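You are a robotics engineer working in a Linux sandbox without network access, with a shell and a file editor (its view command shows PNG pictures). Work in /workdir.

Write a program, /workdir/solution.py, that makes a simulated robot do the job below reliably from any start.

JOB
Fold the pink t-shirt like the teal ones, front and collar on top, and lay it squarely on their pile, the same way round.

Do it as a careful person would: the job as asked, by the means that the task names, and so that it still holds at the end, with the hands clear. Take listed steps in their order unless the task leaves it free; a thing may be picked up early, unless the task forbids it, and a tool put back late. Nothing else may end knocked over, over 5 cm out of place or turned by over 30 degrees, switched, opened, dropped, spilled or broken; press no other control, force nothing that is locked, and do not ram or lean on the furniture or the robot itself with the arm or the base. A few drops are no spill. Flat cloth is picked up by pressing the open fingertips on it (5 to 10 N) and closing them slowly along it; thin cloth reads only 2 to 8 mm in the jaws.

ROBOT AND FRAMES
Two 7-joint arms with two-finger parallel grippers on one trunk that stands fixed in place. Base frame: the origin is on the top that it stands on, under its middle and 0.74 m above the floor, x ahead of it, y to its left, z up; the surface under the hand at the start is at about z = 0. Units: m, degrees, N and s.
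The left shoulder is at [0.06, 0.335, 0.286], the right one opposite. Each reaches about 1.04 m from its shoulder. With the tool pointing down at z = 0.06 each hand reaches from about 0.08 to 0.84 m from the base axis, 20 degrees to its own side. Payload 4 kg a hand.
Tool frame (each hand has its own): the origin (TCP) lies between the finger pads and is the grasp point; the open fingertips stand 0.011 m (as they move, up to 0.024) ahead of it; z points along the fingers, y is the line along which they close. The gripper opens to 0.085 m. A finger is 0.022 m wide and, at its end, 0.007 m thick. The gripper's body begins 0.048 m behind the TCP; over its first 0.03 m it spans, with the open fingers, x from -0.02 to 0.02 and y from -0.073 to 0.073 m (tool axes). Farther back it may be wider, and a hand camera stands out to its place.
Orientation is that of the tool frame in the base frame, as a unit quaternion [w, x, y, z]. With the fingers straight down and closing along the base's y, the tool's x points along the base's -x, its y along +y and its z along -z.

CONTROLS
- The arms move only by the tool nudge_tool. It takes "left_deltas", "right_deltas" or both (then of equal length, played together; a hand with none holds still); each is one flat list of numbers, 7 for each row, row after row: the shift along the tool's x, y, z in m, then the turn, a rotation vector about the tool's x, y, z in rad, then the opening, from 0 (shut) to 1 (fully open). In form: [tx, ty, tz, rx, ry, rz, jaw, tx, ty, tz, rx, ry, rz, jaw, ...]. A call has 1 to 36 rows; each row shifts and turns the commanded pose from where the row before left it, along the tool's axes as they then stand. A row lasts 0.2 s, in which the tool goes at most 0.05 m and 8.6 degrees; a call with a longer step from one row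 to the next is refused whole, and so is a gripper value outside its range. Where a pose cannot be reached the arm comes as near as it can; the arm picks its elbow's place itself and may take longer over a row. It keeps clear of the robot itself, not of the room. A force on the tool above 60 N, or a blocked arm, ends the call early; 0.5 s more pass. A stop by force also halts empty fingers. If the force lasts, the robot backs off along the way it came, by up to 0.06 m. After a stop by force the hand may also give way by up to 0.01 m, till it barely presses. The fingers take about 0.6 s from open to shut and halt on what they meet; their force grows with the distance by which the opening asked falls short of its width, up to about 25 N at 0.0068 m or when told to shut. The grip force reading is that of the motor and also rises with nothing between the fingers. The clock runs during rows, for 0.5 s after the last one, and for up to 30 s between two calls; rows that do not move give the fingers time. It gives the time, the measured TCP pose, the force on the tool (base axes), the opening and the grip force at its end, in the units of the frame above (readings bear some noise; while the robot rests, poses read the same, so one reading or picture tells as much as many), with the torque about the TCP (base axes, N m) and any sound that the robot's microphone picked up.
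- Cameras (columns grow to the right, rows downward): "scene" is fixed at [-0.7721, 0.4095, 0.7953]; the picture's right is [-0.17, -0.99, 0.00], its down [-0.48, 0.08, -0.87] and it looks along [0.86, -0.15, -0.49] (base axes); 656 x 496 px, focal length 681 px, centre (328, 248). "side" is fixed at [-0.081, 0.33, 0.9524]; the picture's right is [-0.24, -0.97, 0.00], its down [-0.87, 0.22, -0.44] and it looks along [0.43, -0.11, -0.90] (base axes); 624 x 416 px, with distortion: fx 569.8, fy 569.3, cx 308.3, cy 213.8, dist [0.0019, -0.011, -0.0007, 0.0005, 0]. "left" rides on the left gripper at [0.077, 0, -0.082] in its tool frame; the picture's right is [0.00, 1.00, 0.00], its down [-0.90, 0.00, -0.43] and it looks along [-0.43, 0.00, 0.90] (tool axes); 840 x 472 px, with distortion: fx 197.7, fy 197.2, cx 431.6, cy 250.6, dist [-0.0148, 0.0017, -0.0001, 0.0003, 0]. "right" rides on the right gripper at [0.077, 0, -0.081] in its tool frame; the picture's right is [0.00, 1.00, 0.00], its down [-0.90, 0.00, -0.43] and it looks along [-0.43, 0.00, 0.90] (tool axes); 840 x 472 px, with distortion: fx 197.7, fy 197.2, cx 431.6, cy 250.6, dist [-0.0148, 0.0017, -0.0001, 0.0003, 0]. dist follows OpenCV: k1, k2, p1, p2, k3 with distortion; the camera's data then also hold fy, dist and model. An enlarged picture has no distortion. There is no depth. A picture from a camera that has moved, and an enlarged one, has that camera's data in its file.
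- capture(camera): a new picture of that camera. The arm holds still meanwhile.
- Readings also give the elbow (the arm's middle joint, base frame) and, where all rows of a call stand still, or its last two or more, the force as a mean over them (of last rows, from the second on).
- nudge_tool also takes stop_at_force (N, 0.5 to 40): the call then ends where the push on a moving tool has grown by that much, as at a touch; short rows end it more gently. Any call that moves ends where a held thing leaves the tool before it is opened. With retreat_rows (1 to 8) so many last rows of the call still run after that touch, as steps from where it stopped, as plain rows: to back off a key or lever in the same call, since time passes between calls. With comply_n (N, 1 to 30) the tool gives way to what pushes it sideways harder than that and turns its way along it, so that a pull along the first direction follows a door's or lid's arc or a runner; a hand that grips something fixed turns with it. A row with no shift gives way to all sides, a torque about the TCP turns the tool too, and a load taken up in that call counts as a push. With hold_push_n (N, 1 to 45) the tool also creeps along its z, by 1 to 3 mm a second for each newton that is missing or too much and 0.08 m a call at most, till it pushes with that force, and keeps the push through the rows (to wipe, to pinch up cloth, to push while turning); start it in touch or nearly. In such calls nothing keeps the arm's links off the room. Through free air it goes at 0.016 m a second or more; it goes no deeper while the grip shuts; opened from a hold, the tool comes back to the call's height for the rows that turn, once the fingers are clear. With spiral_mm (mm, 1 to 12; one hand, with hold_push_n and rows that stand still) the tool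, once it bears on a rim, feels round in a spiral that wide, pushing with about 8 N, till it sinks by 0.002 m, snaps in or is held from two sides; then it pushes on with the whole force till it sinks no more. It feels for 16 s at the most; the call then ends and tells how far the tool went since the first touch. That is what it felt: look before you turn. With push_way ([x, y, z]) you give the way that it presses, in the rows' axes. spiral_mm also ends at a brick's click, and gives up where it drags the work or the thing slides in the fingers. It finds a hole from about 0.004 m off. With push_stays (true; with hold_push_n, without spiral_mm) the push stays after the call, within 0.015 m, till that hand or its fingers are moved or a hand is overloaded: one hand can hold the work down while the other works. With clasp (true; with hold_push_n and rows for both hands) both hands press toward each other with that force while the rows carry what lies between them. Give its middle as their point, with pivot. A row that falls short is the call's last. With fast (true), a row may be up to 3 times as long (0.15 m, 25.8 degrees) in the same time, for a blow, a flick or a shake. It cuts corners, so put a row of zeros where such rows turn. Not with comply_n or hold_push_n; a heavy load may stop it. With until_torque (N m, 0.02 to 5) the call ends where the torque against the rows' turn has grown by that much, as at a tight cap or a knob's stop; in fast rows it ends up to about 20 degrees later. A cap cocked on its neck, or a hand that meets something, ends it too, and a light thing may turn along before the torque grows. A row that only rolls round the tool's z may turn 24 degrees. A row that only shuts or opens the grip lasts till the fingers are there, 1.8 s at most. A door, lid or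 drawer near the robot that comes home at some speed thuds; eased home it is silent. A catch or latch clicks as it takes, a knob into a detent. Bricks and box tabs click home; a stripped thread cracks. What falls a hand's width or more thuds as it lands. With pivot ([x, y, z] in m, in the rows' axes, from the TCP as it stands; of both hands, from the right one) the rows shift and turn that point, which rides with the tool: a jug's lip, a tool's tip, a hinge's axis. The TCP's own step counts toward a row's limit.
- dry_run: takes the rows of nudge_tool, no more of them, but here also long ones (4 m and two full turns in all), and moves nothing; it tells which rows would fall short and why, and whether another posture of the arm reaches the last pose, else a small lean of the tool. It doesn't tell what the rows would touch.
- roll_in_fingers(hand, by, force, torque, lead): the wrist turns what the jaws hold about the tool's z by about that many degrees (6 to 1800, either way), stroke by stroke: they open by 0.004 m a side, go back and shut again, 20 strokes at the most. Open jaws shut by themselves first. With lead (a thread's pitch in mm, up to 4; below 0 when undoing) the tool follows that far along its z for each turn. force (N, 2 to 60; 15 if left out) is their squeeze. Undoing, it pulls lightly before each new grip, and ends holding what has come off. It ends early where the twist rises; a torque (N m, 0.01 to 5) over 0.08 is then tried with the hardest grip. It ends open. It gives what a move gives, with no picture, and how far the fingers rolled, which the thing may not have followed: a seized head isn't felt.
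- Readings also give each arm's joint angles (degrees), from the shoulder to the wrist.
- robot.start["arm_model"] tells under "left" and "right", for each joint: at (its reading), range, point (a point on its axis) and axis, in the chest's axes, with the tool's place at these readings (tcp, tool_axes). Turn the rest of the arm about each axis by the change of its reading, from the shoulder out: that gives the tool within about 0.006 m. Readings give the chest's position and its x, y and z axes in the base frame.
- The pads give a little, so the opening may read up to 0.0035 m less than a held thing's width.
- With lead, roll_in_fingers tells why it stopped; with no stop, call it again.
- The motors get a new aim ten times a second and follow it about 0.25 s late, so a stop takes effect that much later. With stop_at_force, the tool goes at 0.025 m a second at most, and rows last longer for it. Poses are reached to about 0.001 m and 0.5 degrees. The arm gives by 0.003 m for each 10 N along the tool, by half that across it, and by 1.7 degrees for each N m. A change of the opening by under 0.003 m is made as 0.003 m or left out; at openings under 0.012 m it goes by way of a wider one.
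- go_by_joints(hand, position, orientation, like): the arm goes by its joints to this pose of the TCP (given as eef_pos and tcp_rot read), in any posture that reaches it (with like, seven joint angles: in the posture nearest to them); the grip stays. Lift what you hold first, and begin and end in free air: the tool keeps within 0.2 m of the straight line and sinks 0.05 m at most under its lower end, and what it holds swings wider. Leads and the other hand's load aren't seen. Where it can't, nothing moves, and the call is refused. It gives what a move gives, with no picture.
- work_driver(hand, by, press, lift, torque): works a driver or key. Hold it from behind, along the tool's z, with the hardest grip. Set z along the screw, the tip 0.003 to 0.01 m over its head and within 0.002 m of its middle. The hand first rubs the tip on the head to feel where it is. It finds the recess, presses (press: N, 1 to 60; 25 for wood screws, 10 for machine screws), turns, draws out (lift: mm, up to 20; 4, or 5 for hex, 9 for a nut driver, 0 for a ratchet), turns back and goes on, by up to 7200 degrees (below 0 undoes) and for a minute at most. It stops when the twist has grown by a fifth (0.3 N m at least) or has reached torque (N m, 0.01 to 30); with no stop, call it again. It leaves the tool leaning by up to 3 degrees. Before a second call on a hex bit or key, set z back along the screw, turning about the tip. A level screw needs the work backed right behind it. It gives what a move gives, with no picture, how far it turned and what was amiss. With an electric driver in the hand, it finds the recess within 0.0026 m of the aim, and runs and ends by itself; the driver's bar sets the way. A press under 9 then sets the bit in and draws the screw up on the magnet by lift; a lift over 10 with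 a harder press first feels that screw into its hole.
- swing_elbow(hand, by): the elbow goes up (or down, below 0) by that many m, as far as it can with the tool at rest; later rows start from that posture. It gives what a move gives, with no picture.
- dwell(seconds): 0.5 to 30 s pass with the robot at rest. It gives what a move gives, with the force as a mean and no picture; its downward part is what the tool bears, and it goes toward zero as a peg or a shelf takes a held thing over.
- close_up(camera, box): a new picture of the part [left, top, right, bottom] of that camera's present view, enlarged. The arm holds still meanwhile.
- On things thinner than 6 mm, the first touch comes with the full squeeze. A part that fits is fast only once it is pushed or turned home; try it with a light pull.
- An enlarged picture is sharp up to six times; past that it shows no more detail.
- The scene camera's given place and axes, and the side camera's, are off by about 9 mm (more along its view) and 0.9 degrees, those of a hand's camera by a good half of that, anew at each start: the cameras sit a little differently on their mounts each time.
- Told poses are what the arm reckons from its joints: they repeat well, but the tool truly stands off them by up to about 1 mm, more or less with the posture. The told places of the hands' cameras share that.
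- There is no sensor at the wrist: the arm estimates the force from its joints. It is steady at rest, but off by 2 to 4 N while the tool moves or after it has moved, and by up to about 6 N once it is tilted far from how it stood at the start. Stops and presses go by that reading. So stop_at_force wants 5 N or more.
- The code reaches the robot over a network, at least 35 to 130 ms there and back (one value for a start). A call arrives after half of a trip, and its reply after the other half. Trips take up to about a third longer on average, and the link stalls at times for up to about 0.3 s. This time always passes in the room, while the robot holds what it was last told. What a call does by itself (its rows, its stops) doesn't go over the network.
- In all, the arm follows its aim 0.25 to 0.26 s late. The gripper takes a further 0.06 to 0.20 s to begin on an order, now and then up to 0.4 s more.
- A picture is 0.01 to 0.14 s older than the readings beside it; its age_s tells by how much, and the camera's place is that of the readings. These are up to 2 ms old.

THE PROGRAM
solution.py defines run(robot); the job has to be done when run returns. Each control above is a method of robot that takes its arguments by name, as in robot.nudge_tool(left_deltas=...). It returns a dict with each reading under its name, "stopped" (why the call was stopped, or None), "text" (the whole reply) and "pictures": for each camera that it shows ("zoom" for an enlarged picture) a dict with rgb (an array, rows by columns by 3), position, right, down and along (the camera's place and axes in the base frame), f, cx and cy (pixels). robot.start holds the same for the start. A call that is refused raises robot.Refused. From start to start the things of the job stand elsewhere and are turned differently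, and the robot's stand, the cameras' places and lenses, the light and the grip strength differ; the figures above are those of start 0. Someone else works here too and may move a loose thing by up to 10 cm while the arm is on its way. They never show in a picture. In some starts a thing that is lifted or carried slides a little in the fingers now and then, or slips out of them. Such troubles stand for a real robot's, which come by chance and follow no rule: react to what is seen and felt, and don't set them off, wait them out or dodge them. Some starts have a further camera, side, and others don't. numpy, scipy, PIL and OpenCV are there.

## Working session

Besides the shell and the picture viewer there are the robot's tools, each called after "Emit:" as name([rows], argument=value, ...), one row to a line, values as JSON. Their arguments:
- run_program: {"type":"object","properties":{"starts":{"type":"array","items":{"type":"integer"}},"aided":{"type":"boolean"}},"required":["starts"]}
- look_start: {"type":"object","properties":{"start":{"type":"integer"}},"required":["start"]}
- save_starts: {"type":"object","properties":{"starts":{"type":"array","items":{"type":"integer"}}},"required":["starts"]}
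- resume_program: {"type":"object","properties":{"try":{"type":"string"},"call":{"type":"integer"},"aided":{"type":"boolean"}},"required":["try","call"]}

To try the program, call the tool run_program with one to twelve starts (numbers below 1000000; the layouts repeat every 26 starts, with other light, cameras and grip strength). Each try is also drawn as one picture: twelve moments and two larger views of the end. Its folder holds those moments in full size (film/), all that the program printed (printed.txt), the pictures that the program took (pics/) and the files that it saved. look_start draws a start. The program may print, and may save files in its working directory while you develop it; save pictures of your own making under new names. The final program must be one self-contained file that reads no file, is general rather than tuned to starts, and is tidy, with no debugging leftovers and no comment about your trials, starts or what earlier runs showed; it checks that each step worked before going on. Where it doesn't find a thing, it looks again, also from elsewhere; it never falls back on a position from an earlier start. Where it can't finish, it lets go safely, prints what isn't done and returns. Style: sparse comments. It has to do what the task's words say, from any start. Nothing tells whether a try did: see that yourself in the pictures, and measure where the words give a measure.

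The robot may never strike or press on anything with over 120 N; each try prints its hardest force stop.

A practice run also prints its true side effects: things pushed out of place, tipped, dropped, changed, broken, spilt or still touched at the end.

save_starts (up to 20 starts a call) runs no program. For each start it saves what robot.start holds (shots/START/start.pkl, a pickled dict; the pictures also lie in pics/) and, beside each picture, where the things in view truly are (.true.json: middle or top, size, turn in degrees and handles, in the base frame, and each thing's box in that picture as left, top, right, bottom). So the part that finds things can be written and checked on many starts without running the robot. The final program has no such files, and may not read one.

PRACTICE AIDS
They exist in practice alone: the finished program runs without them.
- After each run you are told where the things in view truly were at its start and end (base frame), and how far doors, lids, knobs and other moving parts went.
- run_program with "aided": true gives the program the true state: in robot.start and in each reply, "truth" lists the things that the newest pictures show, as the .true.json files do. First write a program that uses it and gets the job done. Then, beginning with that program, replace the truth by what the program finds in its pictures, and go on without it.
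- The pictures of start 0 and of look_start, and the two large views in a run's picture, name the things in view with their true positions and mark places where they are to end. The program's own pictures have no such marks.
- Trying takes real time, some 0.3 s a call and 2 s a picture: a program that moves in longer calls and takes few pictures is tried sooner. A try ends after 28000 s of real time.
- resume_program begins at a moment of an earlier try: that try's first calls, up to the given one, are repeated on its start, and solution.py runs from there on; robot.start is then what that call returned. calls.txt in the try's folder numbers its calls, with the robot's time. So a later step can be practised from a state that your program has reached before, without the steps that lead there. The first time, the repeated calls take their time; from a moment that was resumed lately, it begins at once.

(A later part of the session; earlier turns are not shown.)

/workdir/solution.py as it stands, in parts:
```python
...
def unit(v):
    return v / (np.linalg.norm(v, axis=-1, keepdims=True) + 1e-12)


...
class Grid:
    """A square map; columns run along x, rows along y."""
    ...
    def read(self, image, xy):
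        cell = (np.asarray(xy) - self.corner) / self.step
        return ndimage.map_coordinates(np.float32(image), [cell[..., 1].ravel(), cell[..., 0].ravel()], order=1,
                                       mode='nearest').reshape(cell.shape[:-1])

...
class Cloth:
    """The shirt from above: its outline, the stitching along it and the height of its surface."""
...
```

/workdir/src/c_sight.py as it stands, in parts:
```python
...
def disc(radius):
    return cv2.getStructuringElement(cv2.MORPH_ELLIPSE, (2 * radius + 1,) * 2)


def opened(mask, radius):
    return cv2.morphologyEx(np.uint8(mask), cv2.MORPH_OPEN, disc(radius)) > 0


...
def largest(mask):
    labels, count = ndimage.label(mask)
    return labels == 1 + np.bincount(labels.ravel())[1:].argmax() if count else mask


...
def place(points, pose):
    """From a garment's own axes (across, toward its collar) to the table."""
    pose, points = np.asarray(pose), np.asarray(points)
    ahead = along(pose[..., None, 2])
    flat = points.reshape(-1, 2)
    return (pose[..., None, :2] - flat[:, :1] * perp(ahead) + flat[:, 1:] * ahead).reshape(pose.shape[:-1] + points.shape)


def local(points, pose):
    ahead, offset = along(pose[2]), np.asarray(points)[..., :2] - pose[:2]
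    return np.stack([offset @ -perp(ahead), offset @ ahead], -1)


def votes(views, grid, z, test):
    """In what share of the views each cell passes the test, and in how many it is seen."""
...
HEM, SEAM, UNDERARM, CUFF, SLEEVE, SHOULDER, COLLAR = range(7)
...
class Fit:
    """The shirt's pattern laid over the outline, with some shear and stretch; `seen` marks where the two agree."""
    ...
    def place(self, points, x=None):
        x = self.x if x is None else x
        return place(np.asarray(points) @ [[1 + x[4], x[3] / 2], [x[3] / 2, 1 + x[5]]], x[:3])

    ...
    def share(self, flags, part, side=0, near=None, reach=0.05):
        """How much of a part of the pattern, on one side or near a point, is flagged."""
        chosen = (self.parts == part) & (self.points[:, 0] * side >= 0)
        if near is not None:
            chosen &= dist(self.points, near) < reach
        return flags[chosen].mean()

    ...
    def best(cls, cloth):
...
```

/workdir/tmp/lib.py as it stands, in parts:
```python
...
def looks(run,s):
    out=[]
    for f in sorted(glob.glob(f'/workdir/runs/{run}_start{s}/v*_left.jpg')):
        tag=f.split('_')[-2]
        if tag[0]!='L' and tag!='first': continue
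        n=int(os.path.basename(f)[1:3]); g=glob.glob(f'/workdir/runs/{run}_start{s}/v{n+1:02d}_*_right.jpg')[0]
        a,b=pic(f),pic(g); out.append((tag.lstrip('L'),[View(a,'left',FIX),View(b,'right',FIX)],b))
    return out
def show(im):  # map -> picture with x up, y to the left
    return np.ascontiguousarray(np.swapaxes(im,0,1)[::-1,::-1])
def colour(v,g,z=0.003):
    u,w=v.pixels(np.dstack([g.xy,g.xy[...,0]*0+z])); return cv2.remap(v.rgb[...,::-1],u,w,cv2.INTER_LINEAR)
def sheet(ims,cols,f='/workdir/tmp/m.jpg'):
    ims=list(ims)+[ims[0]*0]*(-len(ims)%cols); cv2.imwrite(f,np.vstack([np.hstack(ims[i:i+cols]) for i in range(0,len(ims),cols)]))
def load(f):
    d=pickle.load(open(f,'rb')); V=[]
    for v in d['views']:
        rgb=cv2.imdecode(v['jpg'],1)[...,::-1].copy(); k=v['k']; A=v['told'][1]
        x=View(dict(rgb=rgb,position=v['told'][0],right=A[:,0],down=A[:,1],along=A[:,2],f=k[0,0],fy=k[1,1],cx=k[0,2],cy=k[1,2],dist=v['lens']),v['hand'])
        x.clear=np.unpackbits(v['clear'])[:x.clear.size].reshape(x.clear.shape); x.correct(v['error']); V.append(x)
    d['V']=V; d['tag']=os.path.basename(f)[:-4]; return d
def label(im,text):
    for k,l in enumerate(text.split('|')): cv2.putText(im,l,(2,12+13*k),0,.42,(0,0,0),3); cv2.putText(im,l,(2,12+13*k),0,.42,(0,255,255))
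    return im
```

View /workdir/tmp/m.jpg

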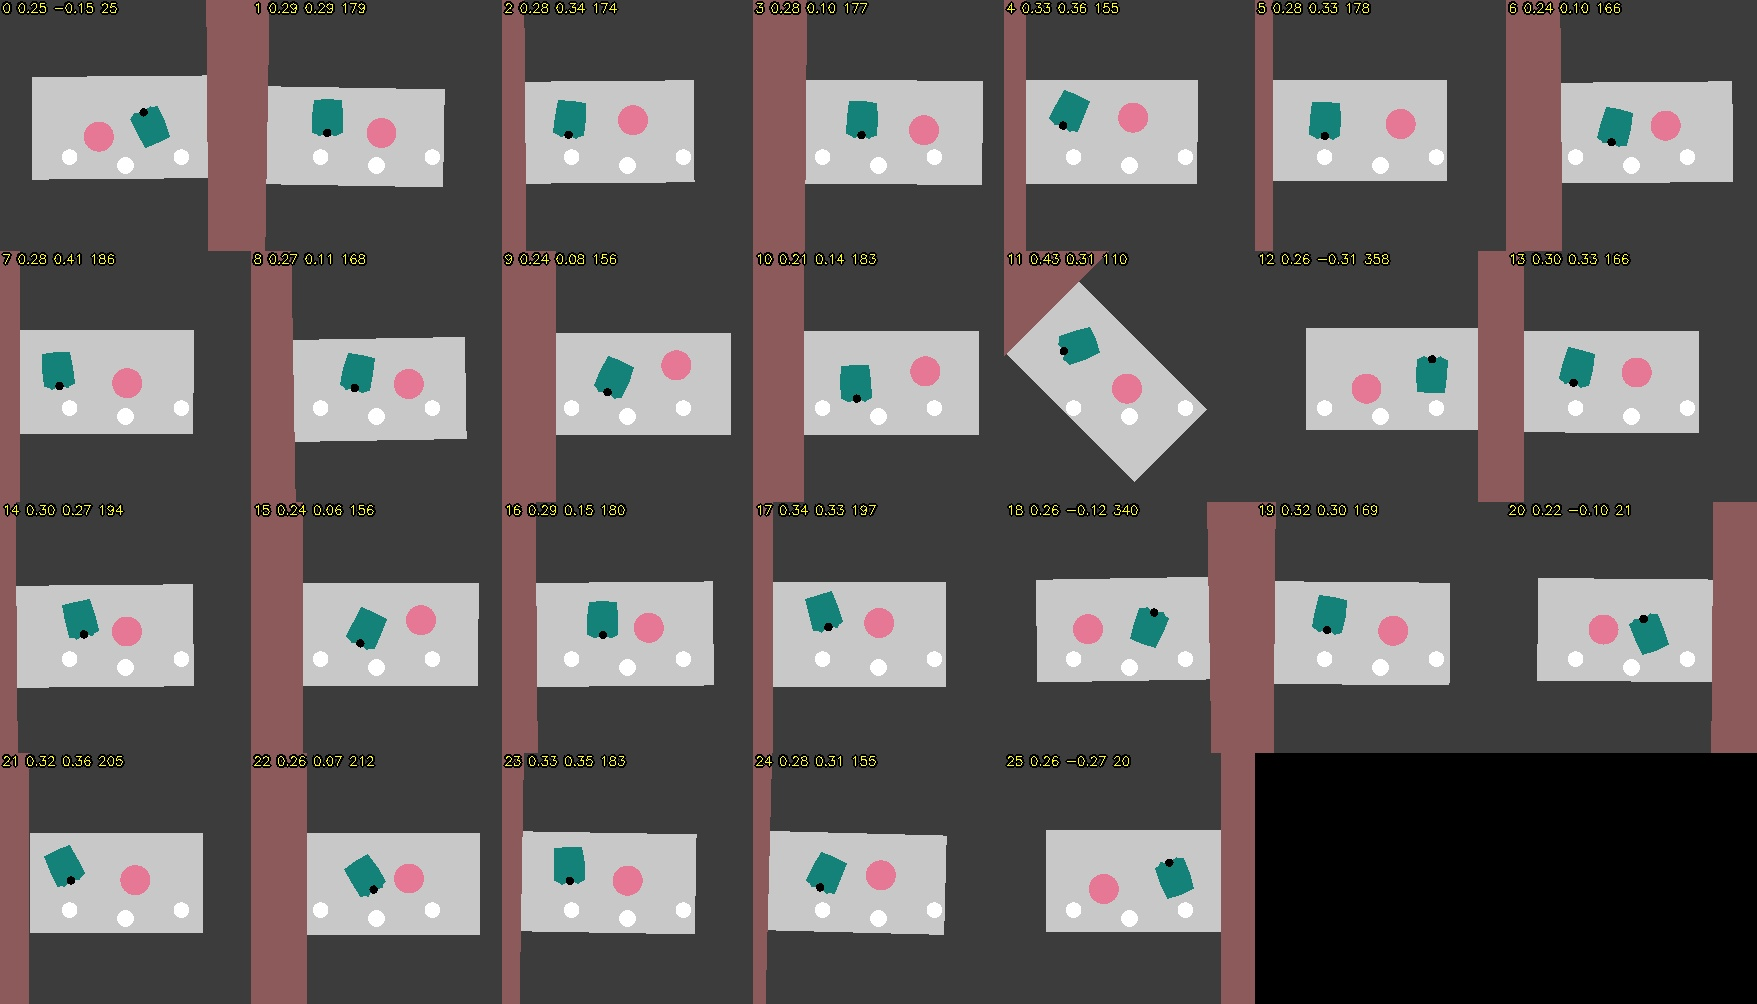

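```bash
cd /workdir; ls runs/011_start1 | head -30; head -c 1800 runs/011_start1/log.txt; grep -n "heap" runs/011_start1/solution.py | head; cat > tmp/v2.py <<'E'
exec(open('/workdir/tmp/lib.py').read())
import re
ims=[]
for s in (1,2,4,5,7,13,14,17,19,21,23,24):
    f=glob.glob(f'/workdir/runs/013_start{s}/k*_start.pkl')[-1]; d=load(f); c=Cloth(d['V'],d['spot'],d['edges']); g=Grid(c.centre,0.15,0.00075)
    v=d['V'][-1]; im=colour(v,g,0.02)[:401,:401].copy(); px=lambda p:tuple(int(x) for x in (np.array(p[:2])-g.corner)/g.step)
    L=open(f'/workdir/runs/013_start{s}/log.txt').read().split('\n'); t=[]
    for l in L:
        w=l.split()
        if len(w)>1 and w[1] in('pinched','missed','up'):
            tips=np.array(eval(l.split('tip ')[1].split(' F')[0]))
            if w[1]=='up': cv2.arrowedLine(im,px(last.mean(0)),px(last.mean(0)+0.06*unit(tips.mean(0)[:2]-last.mean(0)[:2])[[0,1,1]]),(0,255,255),2); break
            o=eval(l.split('| o ')[1].split(' tip')[0]); last=tips
            for p,oo in zip(tips,o): cv2.circle(im,px(p),6,(0,255,0) if oo>1 else (0,0,255),2)
    ims.append(label(show(im),str(s)))
sheet(ims,4)
E
python3 tmp/v2.py
```

```text
calls.txt
film
film.png
log.txt
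pics
printed.txt
solution.py
v01_first_left.jpg
v01_first_left.json
v02_first_right.jpg
v02_first_right.json
v03_Lheap_left.jpg
v03_Lheap_left.json
v04_Lheap_right.jpg
v04_Lheap_right.json
v05_heaphang_scene.jpg
v05_heaphang_scene.json
v06_Lheap_left.jpg
v06_Lheap_left.json
v07_Lheap_right.jpg
v07_Lheap_right.json
v08_side0hang_scene.jpg
v08_side0hang_scene.json
v09_Lside0_left.jpg
v09_Lside0_left.json
v10_Lside0_right.jpg
v10_Lside0_right.json
v11_cuffs1hang_scene.jpg
v11_cuffs1hang_scene.json
v12_Lcuffs1_left.jpg
[16.3|32] placements [(np.float64(4.0), [0.22, -0.11, 0.79]), (np.float64(4.1), [0.27, -0.17, 1.83]), (np.float64(5.2), [0.24, -0.15, 5.76]), (np.float64(6.3), [0.25, -0.11, 4.45]), (np.float64(6.4), [0.24, -0.17, 5.5]), (np.float64(7.2), [0.26, -0.15, 6.02]), (np.float64(8.9), [0.25, -0.17, 2.09]), (np.float64(9.1), [0.23, -0.12, 4.19])] | o [85.3, 85.3] tip [[0.326, 0.162, 0.398], [0.326, -0.162, 0.398]] F [[0, -2, 0], [-1, -3, -1]] q3 [-0.1, -0.8] None
[20.6|41] look heap True {'own_corners': [[0.27, -0.031, 0.002], [0.221, 0.046, 0.002], [0.184, 0.065, 0.001], [0.268, -0.098, 0.001]], 'neck': [0.103, -0.034, 0.002], 'lies_open': 0.2, 'top_z': 0.073} | o [85.3, 85.3] tip [[0.225, 0.096, 0.238], [0.226, -0.156, 0.238]] F [[1, -1, 2], [0, -1, 0]] q3 [-9.8, -2.4] None
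[20.6|44] heap plan 15.962 0.868 angle 181.783 drag 0.03 hang 0.416 span 0.233 [0.25, -0.17, 2.094] 1 | o [85.3, 85.3] tip [[0.225, 0.096, 0.238], [0.226, -0.156, 0.238]] F [[1, -1, 2], [0, -1, 0]] q3 [-9.8, -2.4] None
[32.4|172] heap pinched True | o [6.8, 3.1] tip [[0.105, -0.029, 0.008], [0.286, -0.095, 0.006]] F [[-1, -1, 7], [1, 0, 8]] q3 [-1.8, -0.3] None
[36.6|287] heap up True | o [6.0, 3.1] tip [[0.191, -0.465, 0.433], [0.382, -0.461, 0.433]] F [[-1, -2, 0], [1, 1, -1]] q3 [9.8, 37.8] None
[41.2|382] taut | o [6.0, 3.1] tip [[0.151, -0.466, 0.433], [0.423, -0.459, 0.432]] F [[0, -3, 2], [0, -2, -1]] q3 [10.2, -2.1] stopped in row 12 (left hand): the arm was blocked (arm near the other arm); the commanded pose is now the measured one
[42.1|399] heap stretched 0.261 | o [6.0, 3.1] tip [[0.156, -0.466, 0.433], [0.417, -0.459, 0.432]] F [[-2, -2, 2], [0, -3, -1]] q3 [10.0, -1.9] None
[42.1|402] hang {'own_corners': [[0.446, -0.484, 0.152], [0.208, -0.42, 0.064], [0.125, -0.476, 0.253], [0.407, -0.471,703:#        heap     final lays      jaws k   sweep width  end
711:    heap, lays, jaws, k, sweep, width, end = VARIANTS[n % 26]; lays = list(lays)
718:    s.spots = s.placements(); s.look('heap', size=0.16)
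722:    names = {'cs3': ('c', 's3'), 's3s2': ('s3', 's2'), 'cs2': ('c', 's2'), 'c': ('c',), 's3': ('s3',)}[heap.strip('!')]
723:    if len(names) == 2: s.spread('heap', [tips[x] for x in names], [marks[x] for x in names], False, 0.04, 0.006, '!' in heap)
724:    else: s.line('heap', tips[names[0]], heading(tips[names[0]] - c) + np.pi / 2)
```

View /workdir/tmp/m.jpg

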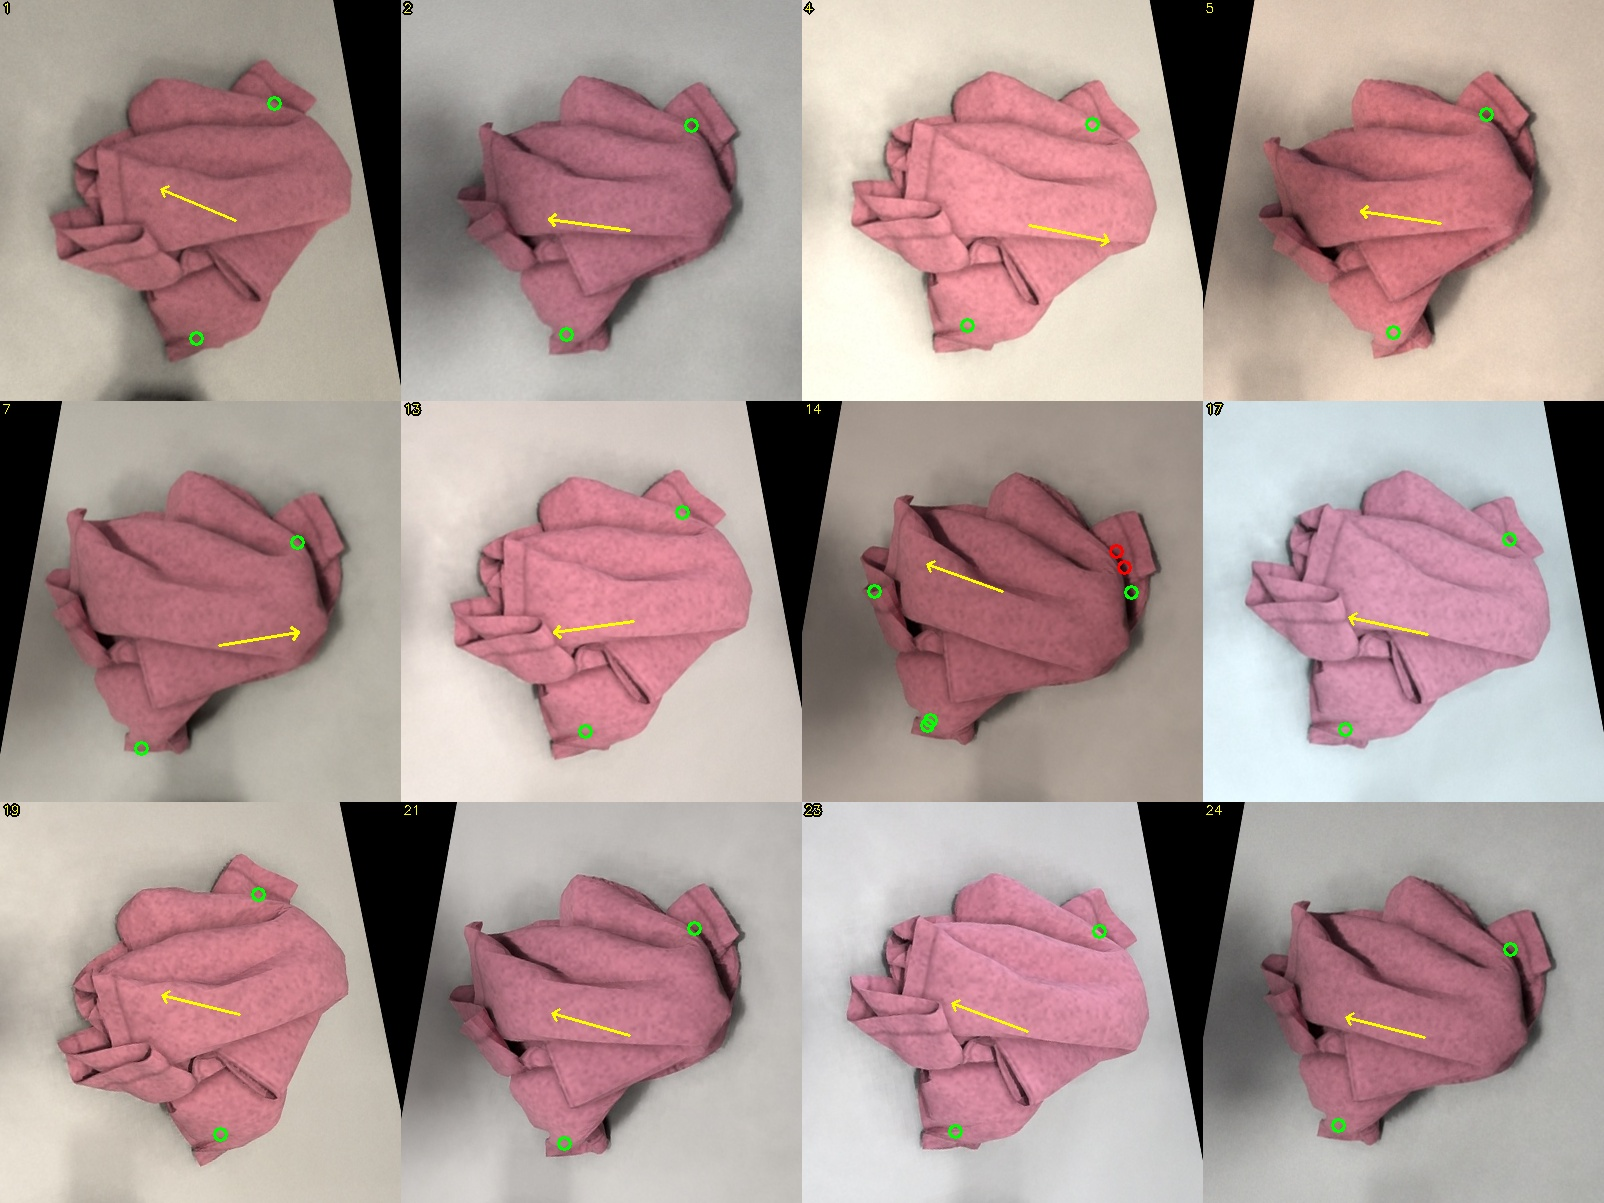

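```bash
cd /workdir; sed -n 700,710p runs/011_start1/solution.py | cut -c1-200; grep -n "VARIANTS = " -A14 runs/011_start1/solution.py | cut -c1-110; cat > tmp/v3.py <<'E'
exec(open('/workdir/tmp/lib.py').read())
W,X=pickle.load(open('/workdir/mock/world.pkl','rb'))
ims=[]
for s in (1,2,4,5,7,13,14,17,19,21,23,24):
    Ls=[l for l in looks('011',s) if l[0]=='heap']; V=Ls[0][1]; g=Grid(W[s]['heap'][:2],0.15,0.001)
    im=colour(V[1],g,0.01)[:301,:301].copy(); px=lambda p:tuple(int(x) for x in (np.array(p[:2])-g.corner)/g.step)
    for l in open(f'/workdir/runs/011_start{s}/log.txt').read().split('\n'):
        w=l.split()
        if len(w)>2 and w[2] in('pinched','up'):
            tips=np.array(eval(l.split('tip ')[1].split(' F')[0]))
            if w[2]=='up': cv2.arrowedLine(im,px(last.mean(0)),px(last.mean(0)+0.06*unit(tips.mean(0)[:2]-last.mean(0)[:2])[[0,1,1]]),(0,255,255),2); break
            last=tips
            for p in tips: cv2.circle(im,px(p),5,(0,255,0),2)
    ims.append(label(show(im),str(s)))
    if len(Ls)>1:
        c=Cloth(Ls[1][1],(0.28,-0.1),W[s]['edges'],reach=0.45); g=Grid(c.centre,0.3,0.002); ims.append(show(colour(Ls[1][1][1],g)[:301,:301]))
    else: ims.append(ims[-1]*0)
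sheet(ims,6)
E
python3 tmp/v3.py
```

```text
        s.carry(part(poses, 1, n)); s.snap('thang', 'scene', 'side', 'left'); s.note('hang', {k: s.pink[k] for k in ('own_corners', 'neck')})
        s.carry(part(poses, n)); s.note('t laid'); s.let_go(); s.look('t', s.pile[:2], 0.18)

#        heap     final lays      jaws k   sweep width  end
VARIANTS = {1: ('cs3', ['hem'], 'u', 0.8, 0.02, 0.035, 'z'), 2: ('cs3', ['side'], 'v', 0.8, 0.01, 0.035, 'z'), 4: ('cs3', ['side', 'sh'], 'u', 0.6, 0.02, 0.025, 'c'),
            5: ('cs3', ['side', 'side'], 'm', 0.8, 0.02, 0.03, 'z'), 7: ('s3s2', ['hem'], 'u', 1.0, 0.0, 0.03, 'z'), 13: ('s3s2', ['hem'], 'v', 0.6, 0.0, 0.03, 'c'),
            14: ('s3s2', ['hem', 'sh'], 'd', 0.8, 0.02, 0.035, 'z'), 17: ('cs3', ['side'], 'u', 0.8, 0.03, 0.03, 'z'), 19: ('c', ['hem'], 'm', 0.8, 0.02, 0.035, 'z'),
            21: ('s3', ['hem'], 'd', 0.8, 0.02, 0.03, 'c'), 23: ('s3s2', ['hem'], 'v', 1.0, 0.02, 0.025, 'z'), 24: ('cs3!', ['hem'], 'm', 0.6, 0.02, 0.03, 'c')}

def run(robot):
    n = int(os.getcwd().split('start')[-1])
704:VARIANTS = {1: ('cs3', ['hem'], 'u', 0.8, 0.02, 0.035, 'z'), 2: ('cs3', ['side'], 'v', 0.8, 0.01, 0.035, '
705-            5: ('cs3', ['side', 'side'], 'm', 0.8, 0.02, 0.03, 'z'), 7: ('s3s2', ['hem'], 'u', 1.0, 0.0, 0
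706-            14: ('s3s2', ['hem', 'sh'], 'd', 0.8, 0.02, 0.035, 'z'), 17: ('cs3', ['side'], 'u', 0.8, 0.03,
707-            21: ('s3', ['hem'], 'd', 0.8, 0.02, 0.03, 'c'), 23: ('s3s2', ['hem'], 'v', 1.0, 0.02, 0.025, '
708-
709-def run(robot):
710-    n = int(os.getcwd().split('start')[-1])
711-    heap, lays, jaws, k, sweep, width, end = VARIANTS[n % 26]; lays = list(lays)
712-    s = Exp(robot, n % 26)
713-    s.closing, s.jitter = {1: (7, 0.0015), 2: (2, 0.0004), 4: (3, 0.0004), 5: (1, 0.0004), 7: (4, 0.0015),
714-    goal = {h: s.arm[h].solve(at((0.33, y), 0.42), facing(-2.5 * y, -0.2)) for h, y in zip(HANDS, (0.16, -
715-    for h in sorted(HANDS, key=lambda h: abs(s.tip(h)[1])): s.straighten(h, goal[h])
716-    s.snap('first', 'left', 'right')
717-    if s.pile is None: s.pile = np.array([0.28, 0.3, 3.14])
718-    s.spots = s.placements(); s.look('heap', size=0.16)
```

View /workdir/tmp/m.jpg

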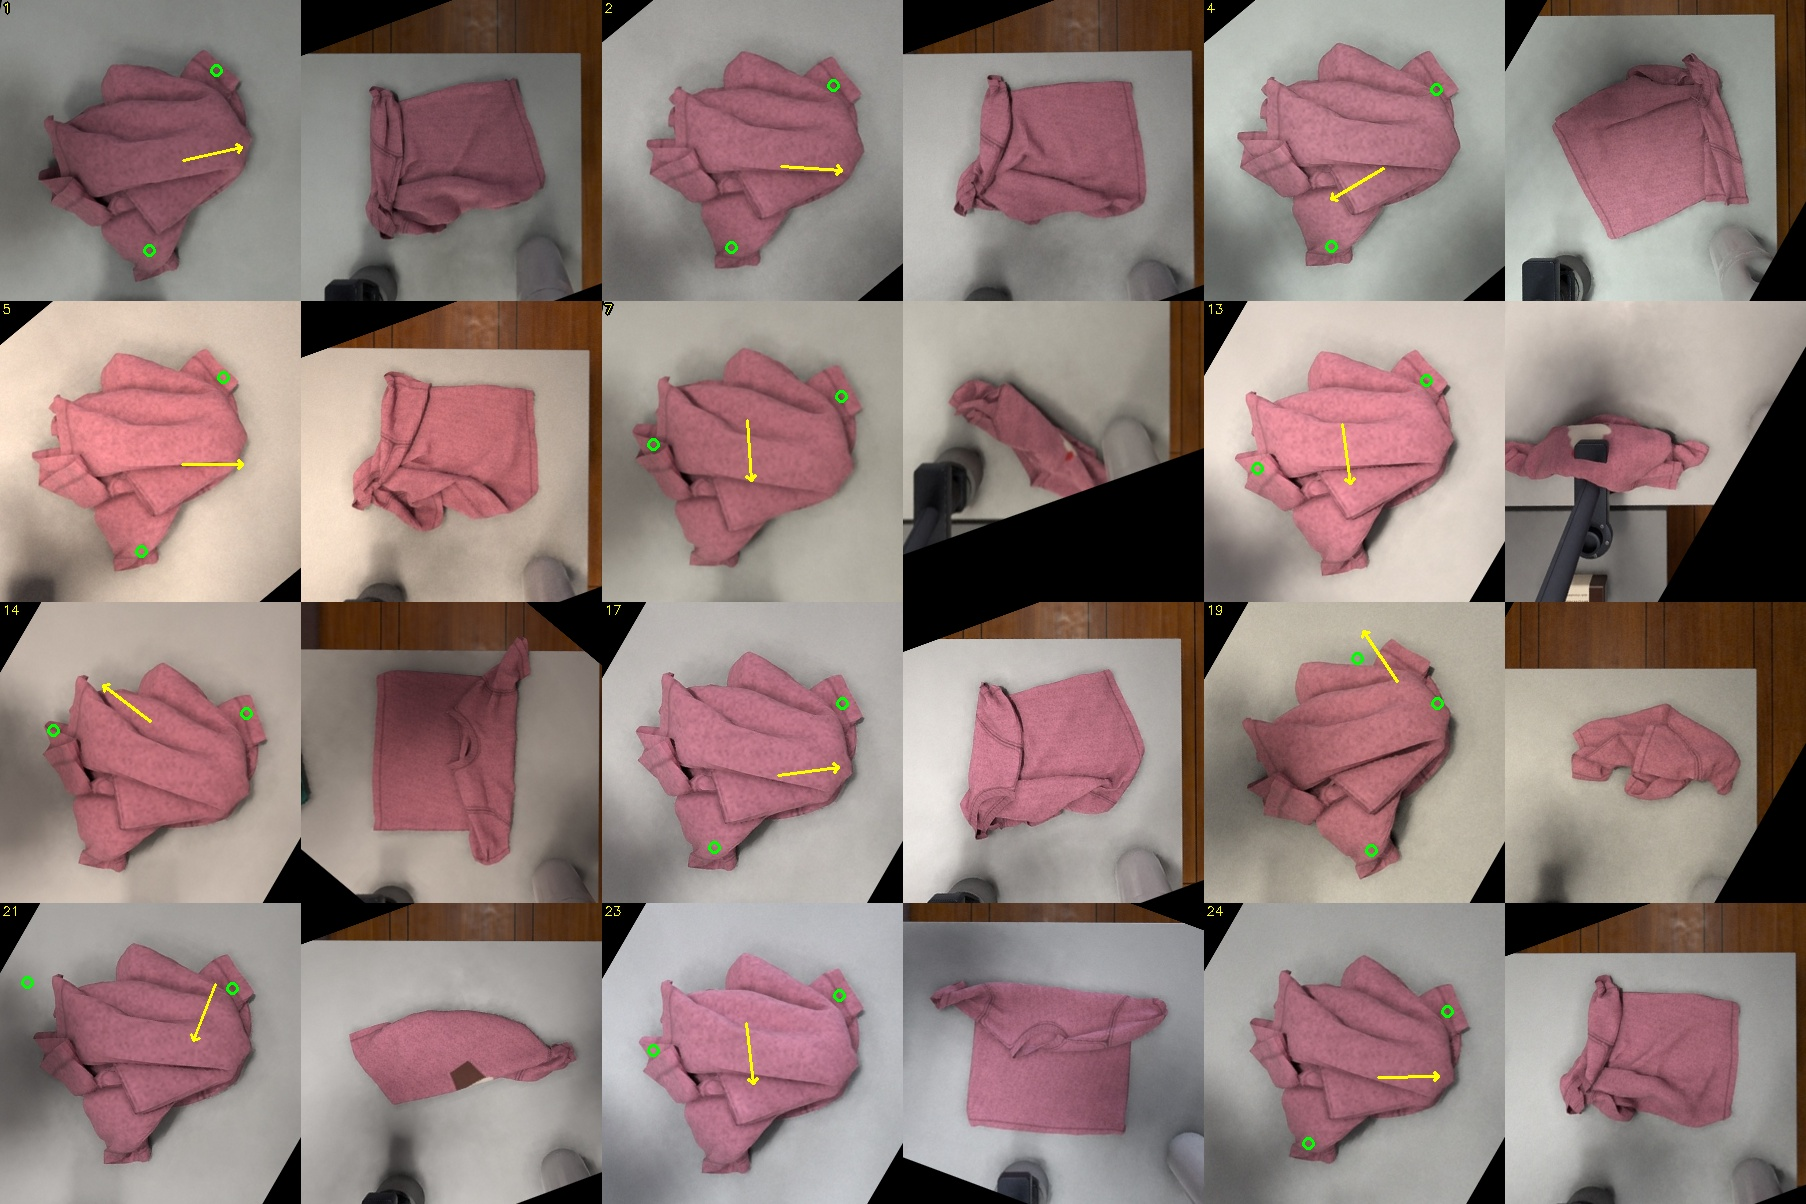

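```bash
cd /workdir; cat > tmp/v4.py <<'E'
exec(open('/workdir/tmp/lib.py').read())
W,X=pickle.load(open('/workdir/mock/world.pkl','rb'))
ims=[]
sets=[]
for s in (1,2,4,5,7,13,14,17,19,21,23,24):
    d=load(glob.glob(f'/workdir/runs/013_start{s}/k*_start.pkl')[-1]); sets.append((s,[v for v in d['V'][:2]],d['spot'],d['edges']))
for s,V,spot,edges in sets:
    c=Cloth(V,spot,edges); g=Grid(c.centre,0.15,0.00075)
    im=(colour(V[0],g,0.01)[:401,:401]//2+colour(V[1],g,0.01)[:401,:401]//2); px=lambda p:tuple(int(x) for x in (np.array(p[:2])-g.corner)/g.step)
    for p,st in zip(c.rim,c.stitched): cv2.circle(im,px(p),1,(0,255,0) if st>0.025 else (255,255,255),-1)
    filled = c.grid.read(cv2.filter2D(np.float32(c.mask), -1, disc(20) / disc(20).sum()), c.rim); T=[]
    for k in np.flatnonzero((filled == ndimage.minimum_filter1d(filled, 15, mode='wrap')) & (filled < 0.44)):
        T.append((c.rim[k],filled[k],np.mean(np.roll(c.stitched, 6 - k)[:13] > 0.025))); cv2.circle(im,px(c.rim[k]),5,(255,255,0),2)
    im=show(im)
    for p,f,st in T:
        x,y=px(p); cv2.putText(im,f'{f:.2f} {st:.1f}',(max(0,min(330,400-y-30)),400-x-8),0,.42,(0,255,255))
    ims.append(label(im,str(s)))
sheet(ims,4)
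E
python3 tmp/v4.py
```

```text
(no output)
```

View /workdir/tmp/m.jpg

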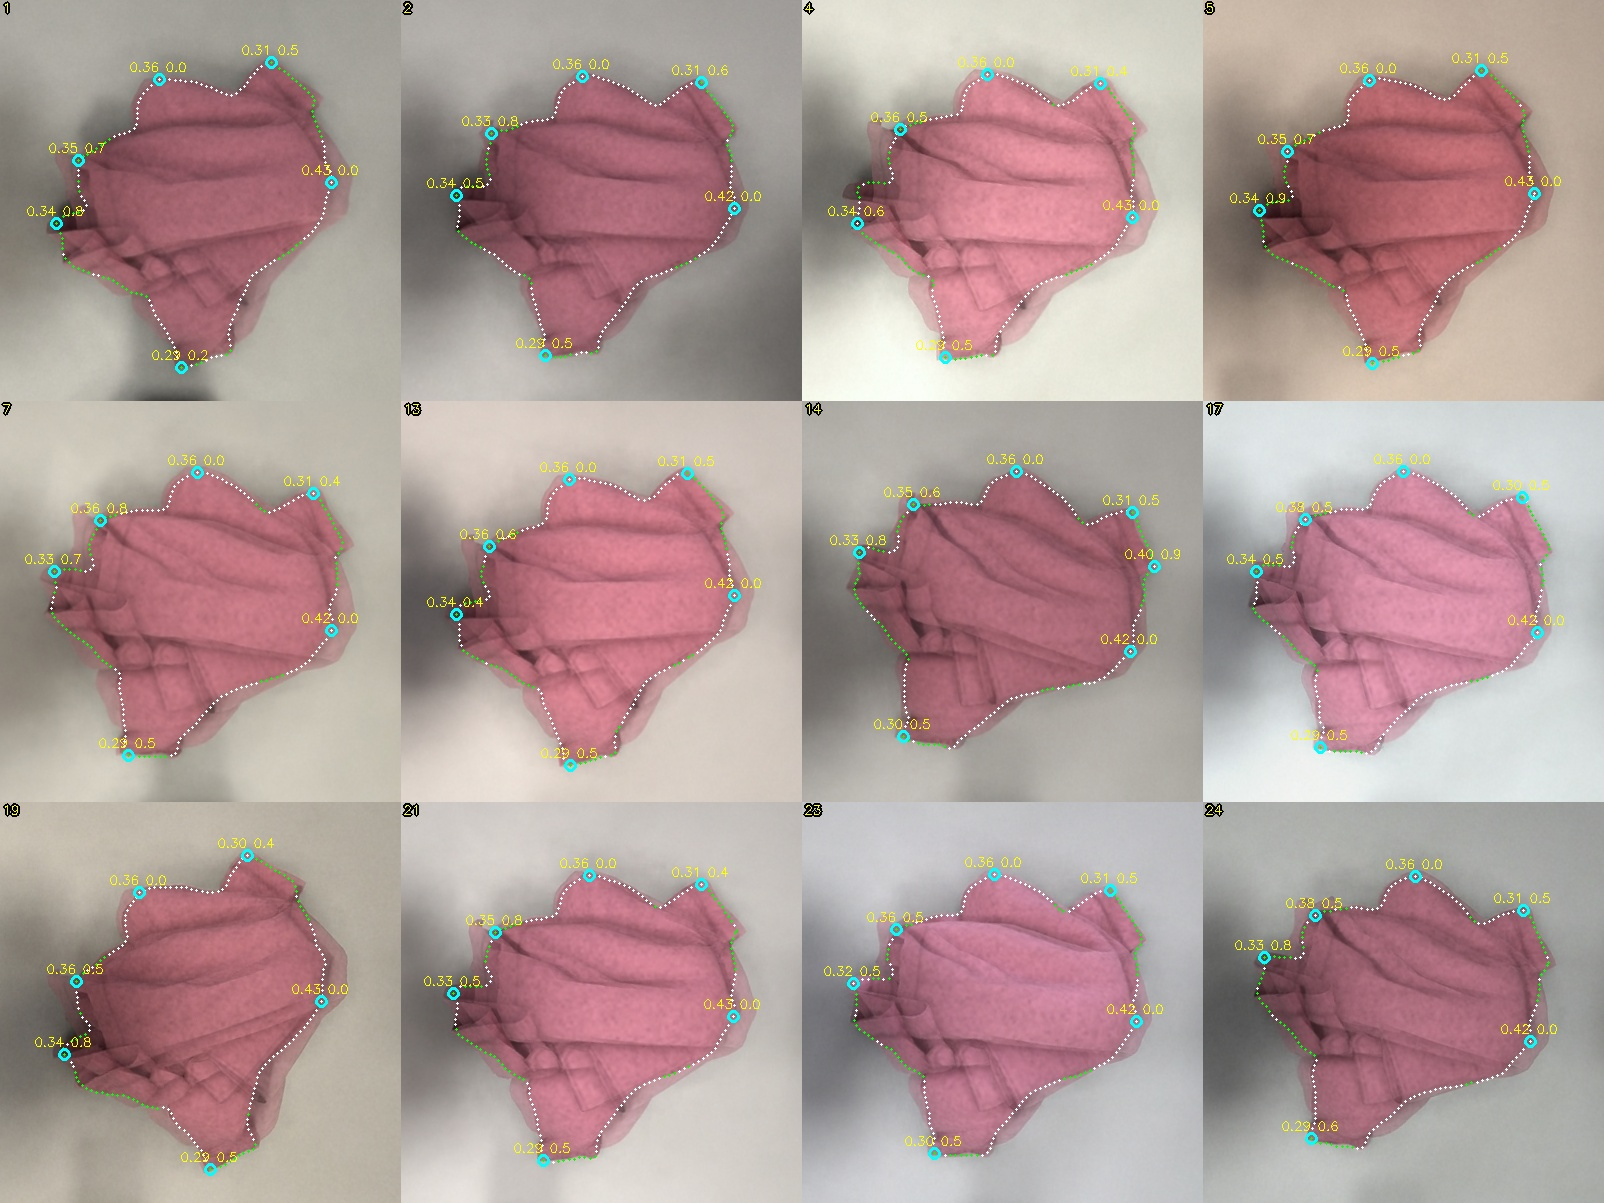

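```bash
cd /workdir; cat > tmp/v5.py <<'E'
exec(open('/workdir/tmp/lib.py').read())
ims=[]
for a in '1:9 4:5 5:7 13:5 13:6 14:9 14:10 17:12 19:5 21:9 23:5 14:8'.split():
    s,k=a.split(':'); d=load(glob.glob(f'/workdir/runs/013_start{s}/k{int(k):02d}_*.pkl')[0]); c=Cloth(d['V'],d['spot'],d['edges']); f=Fit.best(c)
    inv=lambda p:local(p,f.pose)@np.linalg.inv([[1+f.x[4],f.x[3]/2],[f.x[3]/2,1+f.x[5]]])
    cr=opened(c.mask&(votes(d['V'],c.grid,0.004,lambda l,r,b:(b<-0.03)&(r<0.16)&(l>-0.8))[0]>0.9),1); P=inv(c.print); C=inv(c.grid.xy[largest(cr)])
    print(a,'brown',len(P),P.mean(0).round(4),P.min(0).round(3),P.max(0).round(3),'cream',len(C),C.mean(0).round(4),C[:,1].max().round(3),'x',f.x[3:].round(3),'cov',round(f.cover,2),
      'seam',[round(f.share(f.seen,SEAM,x,[x*0.158,-0.03],0.06),1) for x in (1,-1)],'sh',[round(f.share(f.seen,SHOULDER,x),1) for x in (1,-1)])
    g=Grid(c.centre,0.28,0.0014); im=colour(d['V'][0],g,0.004)[:401,:401].copy(); px=lambda p:tuple(int(x) for x in (np.array(p[:2])-g.corner)/g.step)
    for p,ok in zip(f.place(f.points),f.seen): cv2.circle(im,px(p),1,(0,255,0) if ok else (255,0,0),-1)
    ims.append(label(show(im),a))
sheet(ims,4)
E
python3 tmp/v5.py
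```

```text
1:9 brown 449 [-0.0019 -0.0236] [-0.03  -0.043] [ 0.026 -0.006] cream 617 [-0.003   0.0195] 0.048 x [ 0.025 -0.008  0.003] cov 0.96 seam [np.float64(1.0), np.float64(1.0)] sh [np.float64(1.0), np.float64(1.0)]
4:5 brown 430 [-0.0029 -0.0163] [-0.031 -0.038] [0.025 0.002] cream 635 [-0.003   0.0287] 0.058 x [ 0.049 -0.03  -0.051] cov 0.98 seam [np.float64(1.0), np.float64(1.0)] sh [np.float64(1.0), np.float64(1.0)]
5:7 brown 448 [-0.003  -0.0087] [-0.031 -0.028] [0.025 0.009] cream 630 [-0.001   0.0338] 0.06 x [ 0.02  -0.013 -0.001] cov 0.97 seam [np.float64(1.0), np.float64(1.0)] sh [np.float64(1.0), np.float64(1.0)]
13:5 brown 442 [-0.0035 -0.0164] [-0.031 -0.036] [0.024 0.002] cream 648 [-0.0036  0.0257] 0.054 x [ 0.007 -0.006  0.011] cov 0.99 seam [np.float64(1.0), np.float64(1.0)] sh [np.float64(1.0), np.float64(1.0)]
13:6 brown 455 [-0.0037 -0.0184] [-0.032 -0.037] [ 0.025 -0.001] cream 617 [-0.0031  0.0247] 0.051 x [ 0.028  0.006 -0.001] cov 0.98 seam [np.float64(1.0), np.float64(1.0)] sh [np.float64(1.0), np.float64(1.0)]
14:9 brown 411 [-0.0038 -0.024 ] [-0.029 -0.045] [ 0.024 -0.006] cream 697 [-0.0029  0.0191] 0.048 x [ 0.017  0.009 -0.002] cov 0.98 seam [np.float64(1.0), np.float64(1.0)] sh [np.float64(1.0), np.float64(1.0)]
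14:10 brown 417 [-0.0013 -0.0151] [-0.028 -0.032] [0.026 0.004] cream 651 [-0.0018  0.0264] 0.054 x [0.052 0.016 0.005] cov 0.97 seam [np.float64(1.0), np.float64(1.0)] sh [np.float64(1.0), np.float64(1.0)]
17:12 brown 451 [ 0.0007 -0.0293] [-0.03  -0.049] [ 0.03  -0.009] cream 635 [0.0006 0.0126] 0.04 x [-0.007 -0.079  0.011] cov 0.96 seam [np.float64(1.0), np.float64(0.5)] sh [np.float64(1.0), np.float64(1.0)]
19:5 brown 465 [-0.0049 -0.0187] [-0.032 -0.039] [0.024 0.001] cream 624 [-0.0019  0.0233] 0.05 x [-0.003 -0.007  0.013] cov 0.98 seam [np.float64(1.0), np.float64(1.0)] sh [np.float64(1.0), np.float64(1.0)]
21:9 brown 467 [ 0.0014 -0.0169] [-0.027 -0.037] [0.029 0.002] cream 689 [0.002  0.0267] 0.056 x [ 0.056 -0.011 -0.042] cov 0.94 seam [np.float64(1.0), np.float64(1.0)] sh [np.float64(1.0), np.float64(1.0)]
23:5 brown 462 [ 0.0127 -0.0089] [-0.016 -0.03 ] [0.041 0.009] cream 704 [0.0117 0.0336] 0.063 x [ 0.022 -0.027  0.002] cov 0.95 seam [np.float64(1.0), np.float64(1.0)] sh [np.float64(1.0), np.float64(1.0)]
14:8 brown 271 [-0.0083 -0.0426] [-0.029 -0.058] [ 0.018 -0.023] cream 369 [ 0.0054 -0.0158] 0.002 x [-0.017 -0.021  0.002] cov 0.7 seam [np.float64(0.9), np.float64(0.9)] sh [np.float64(0.0), np.float64(0.0)]
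```

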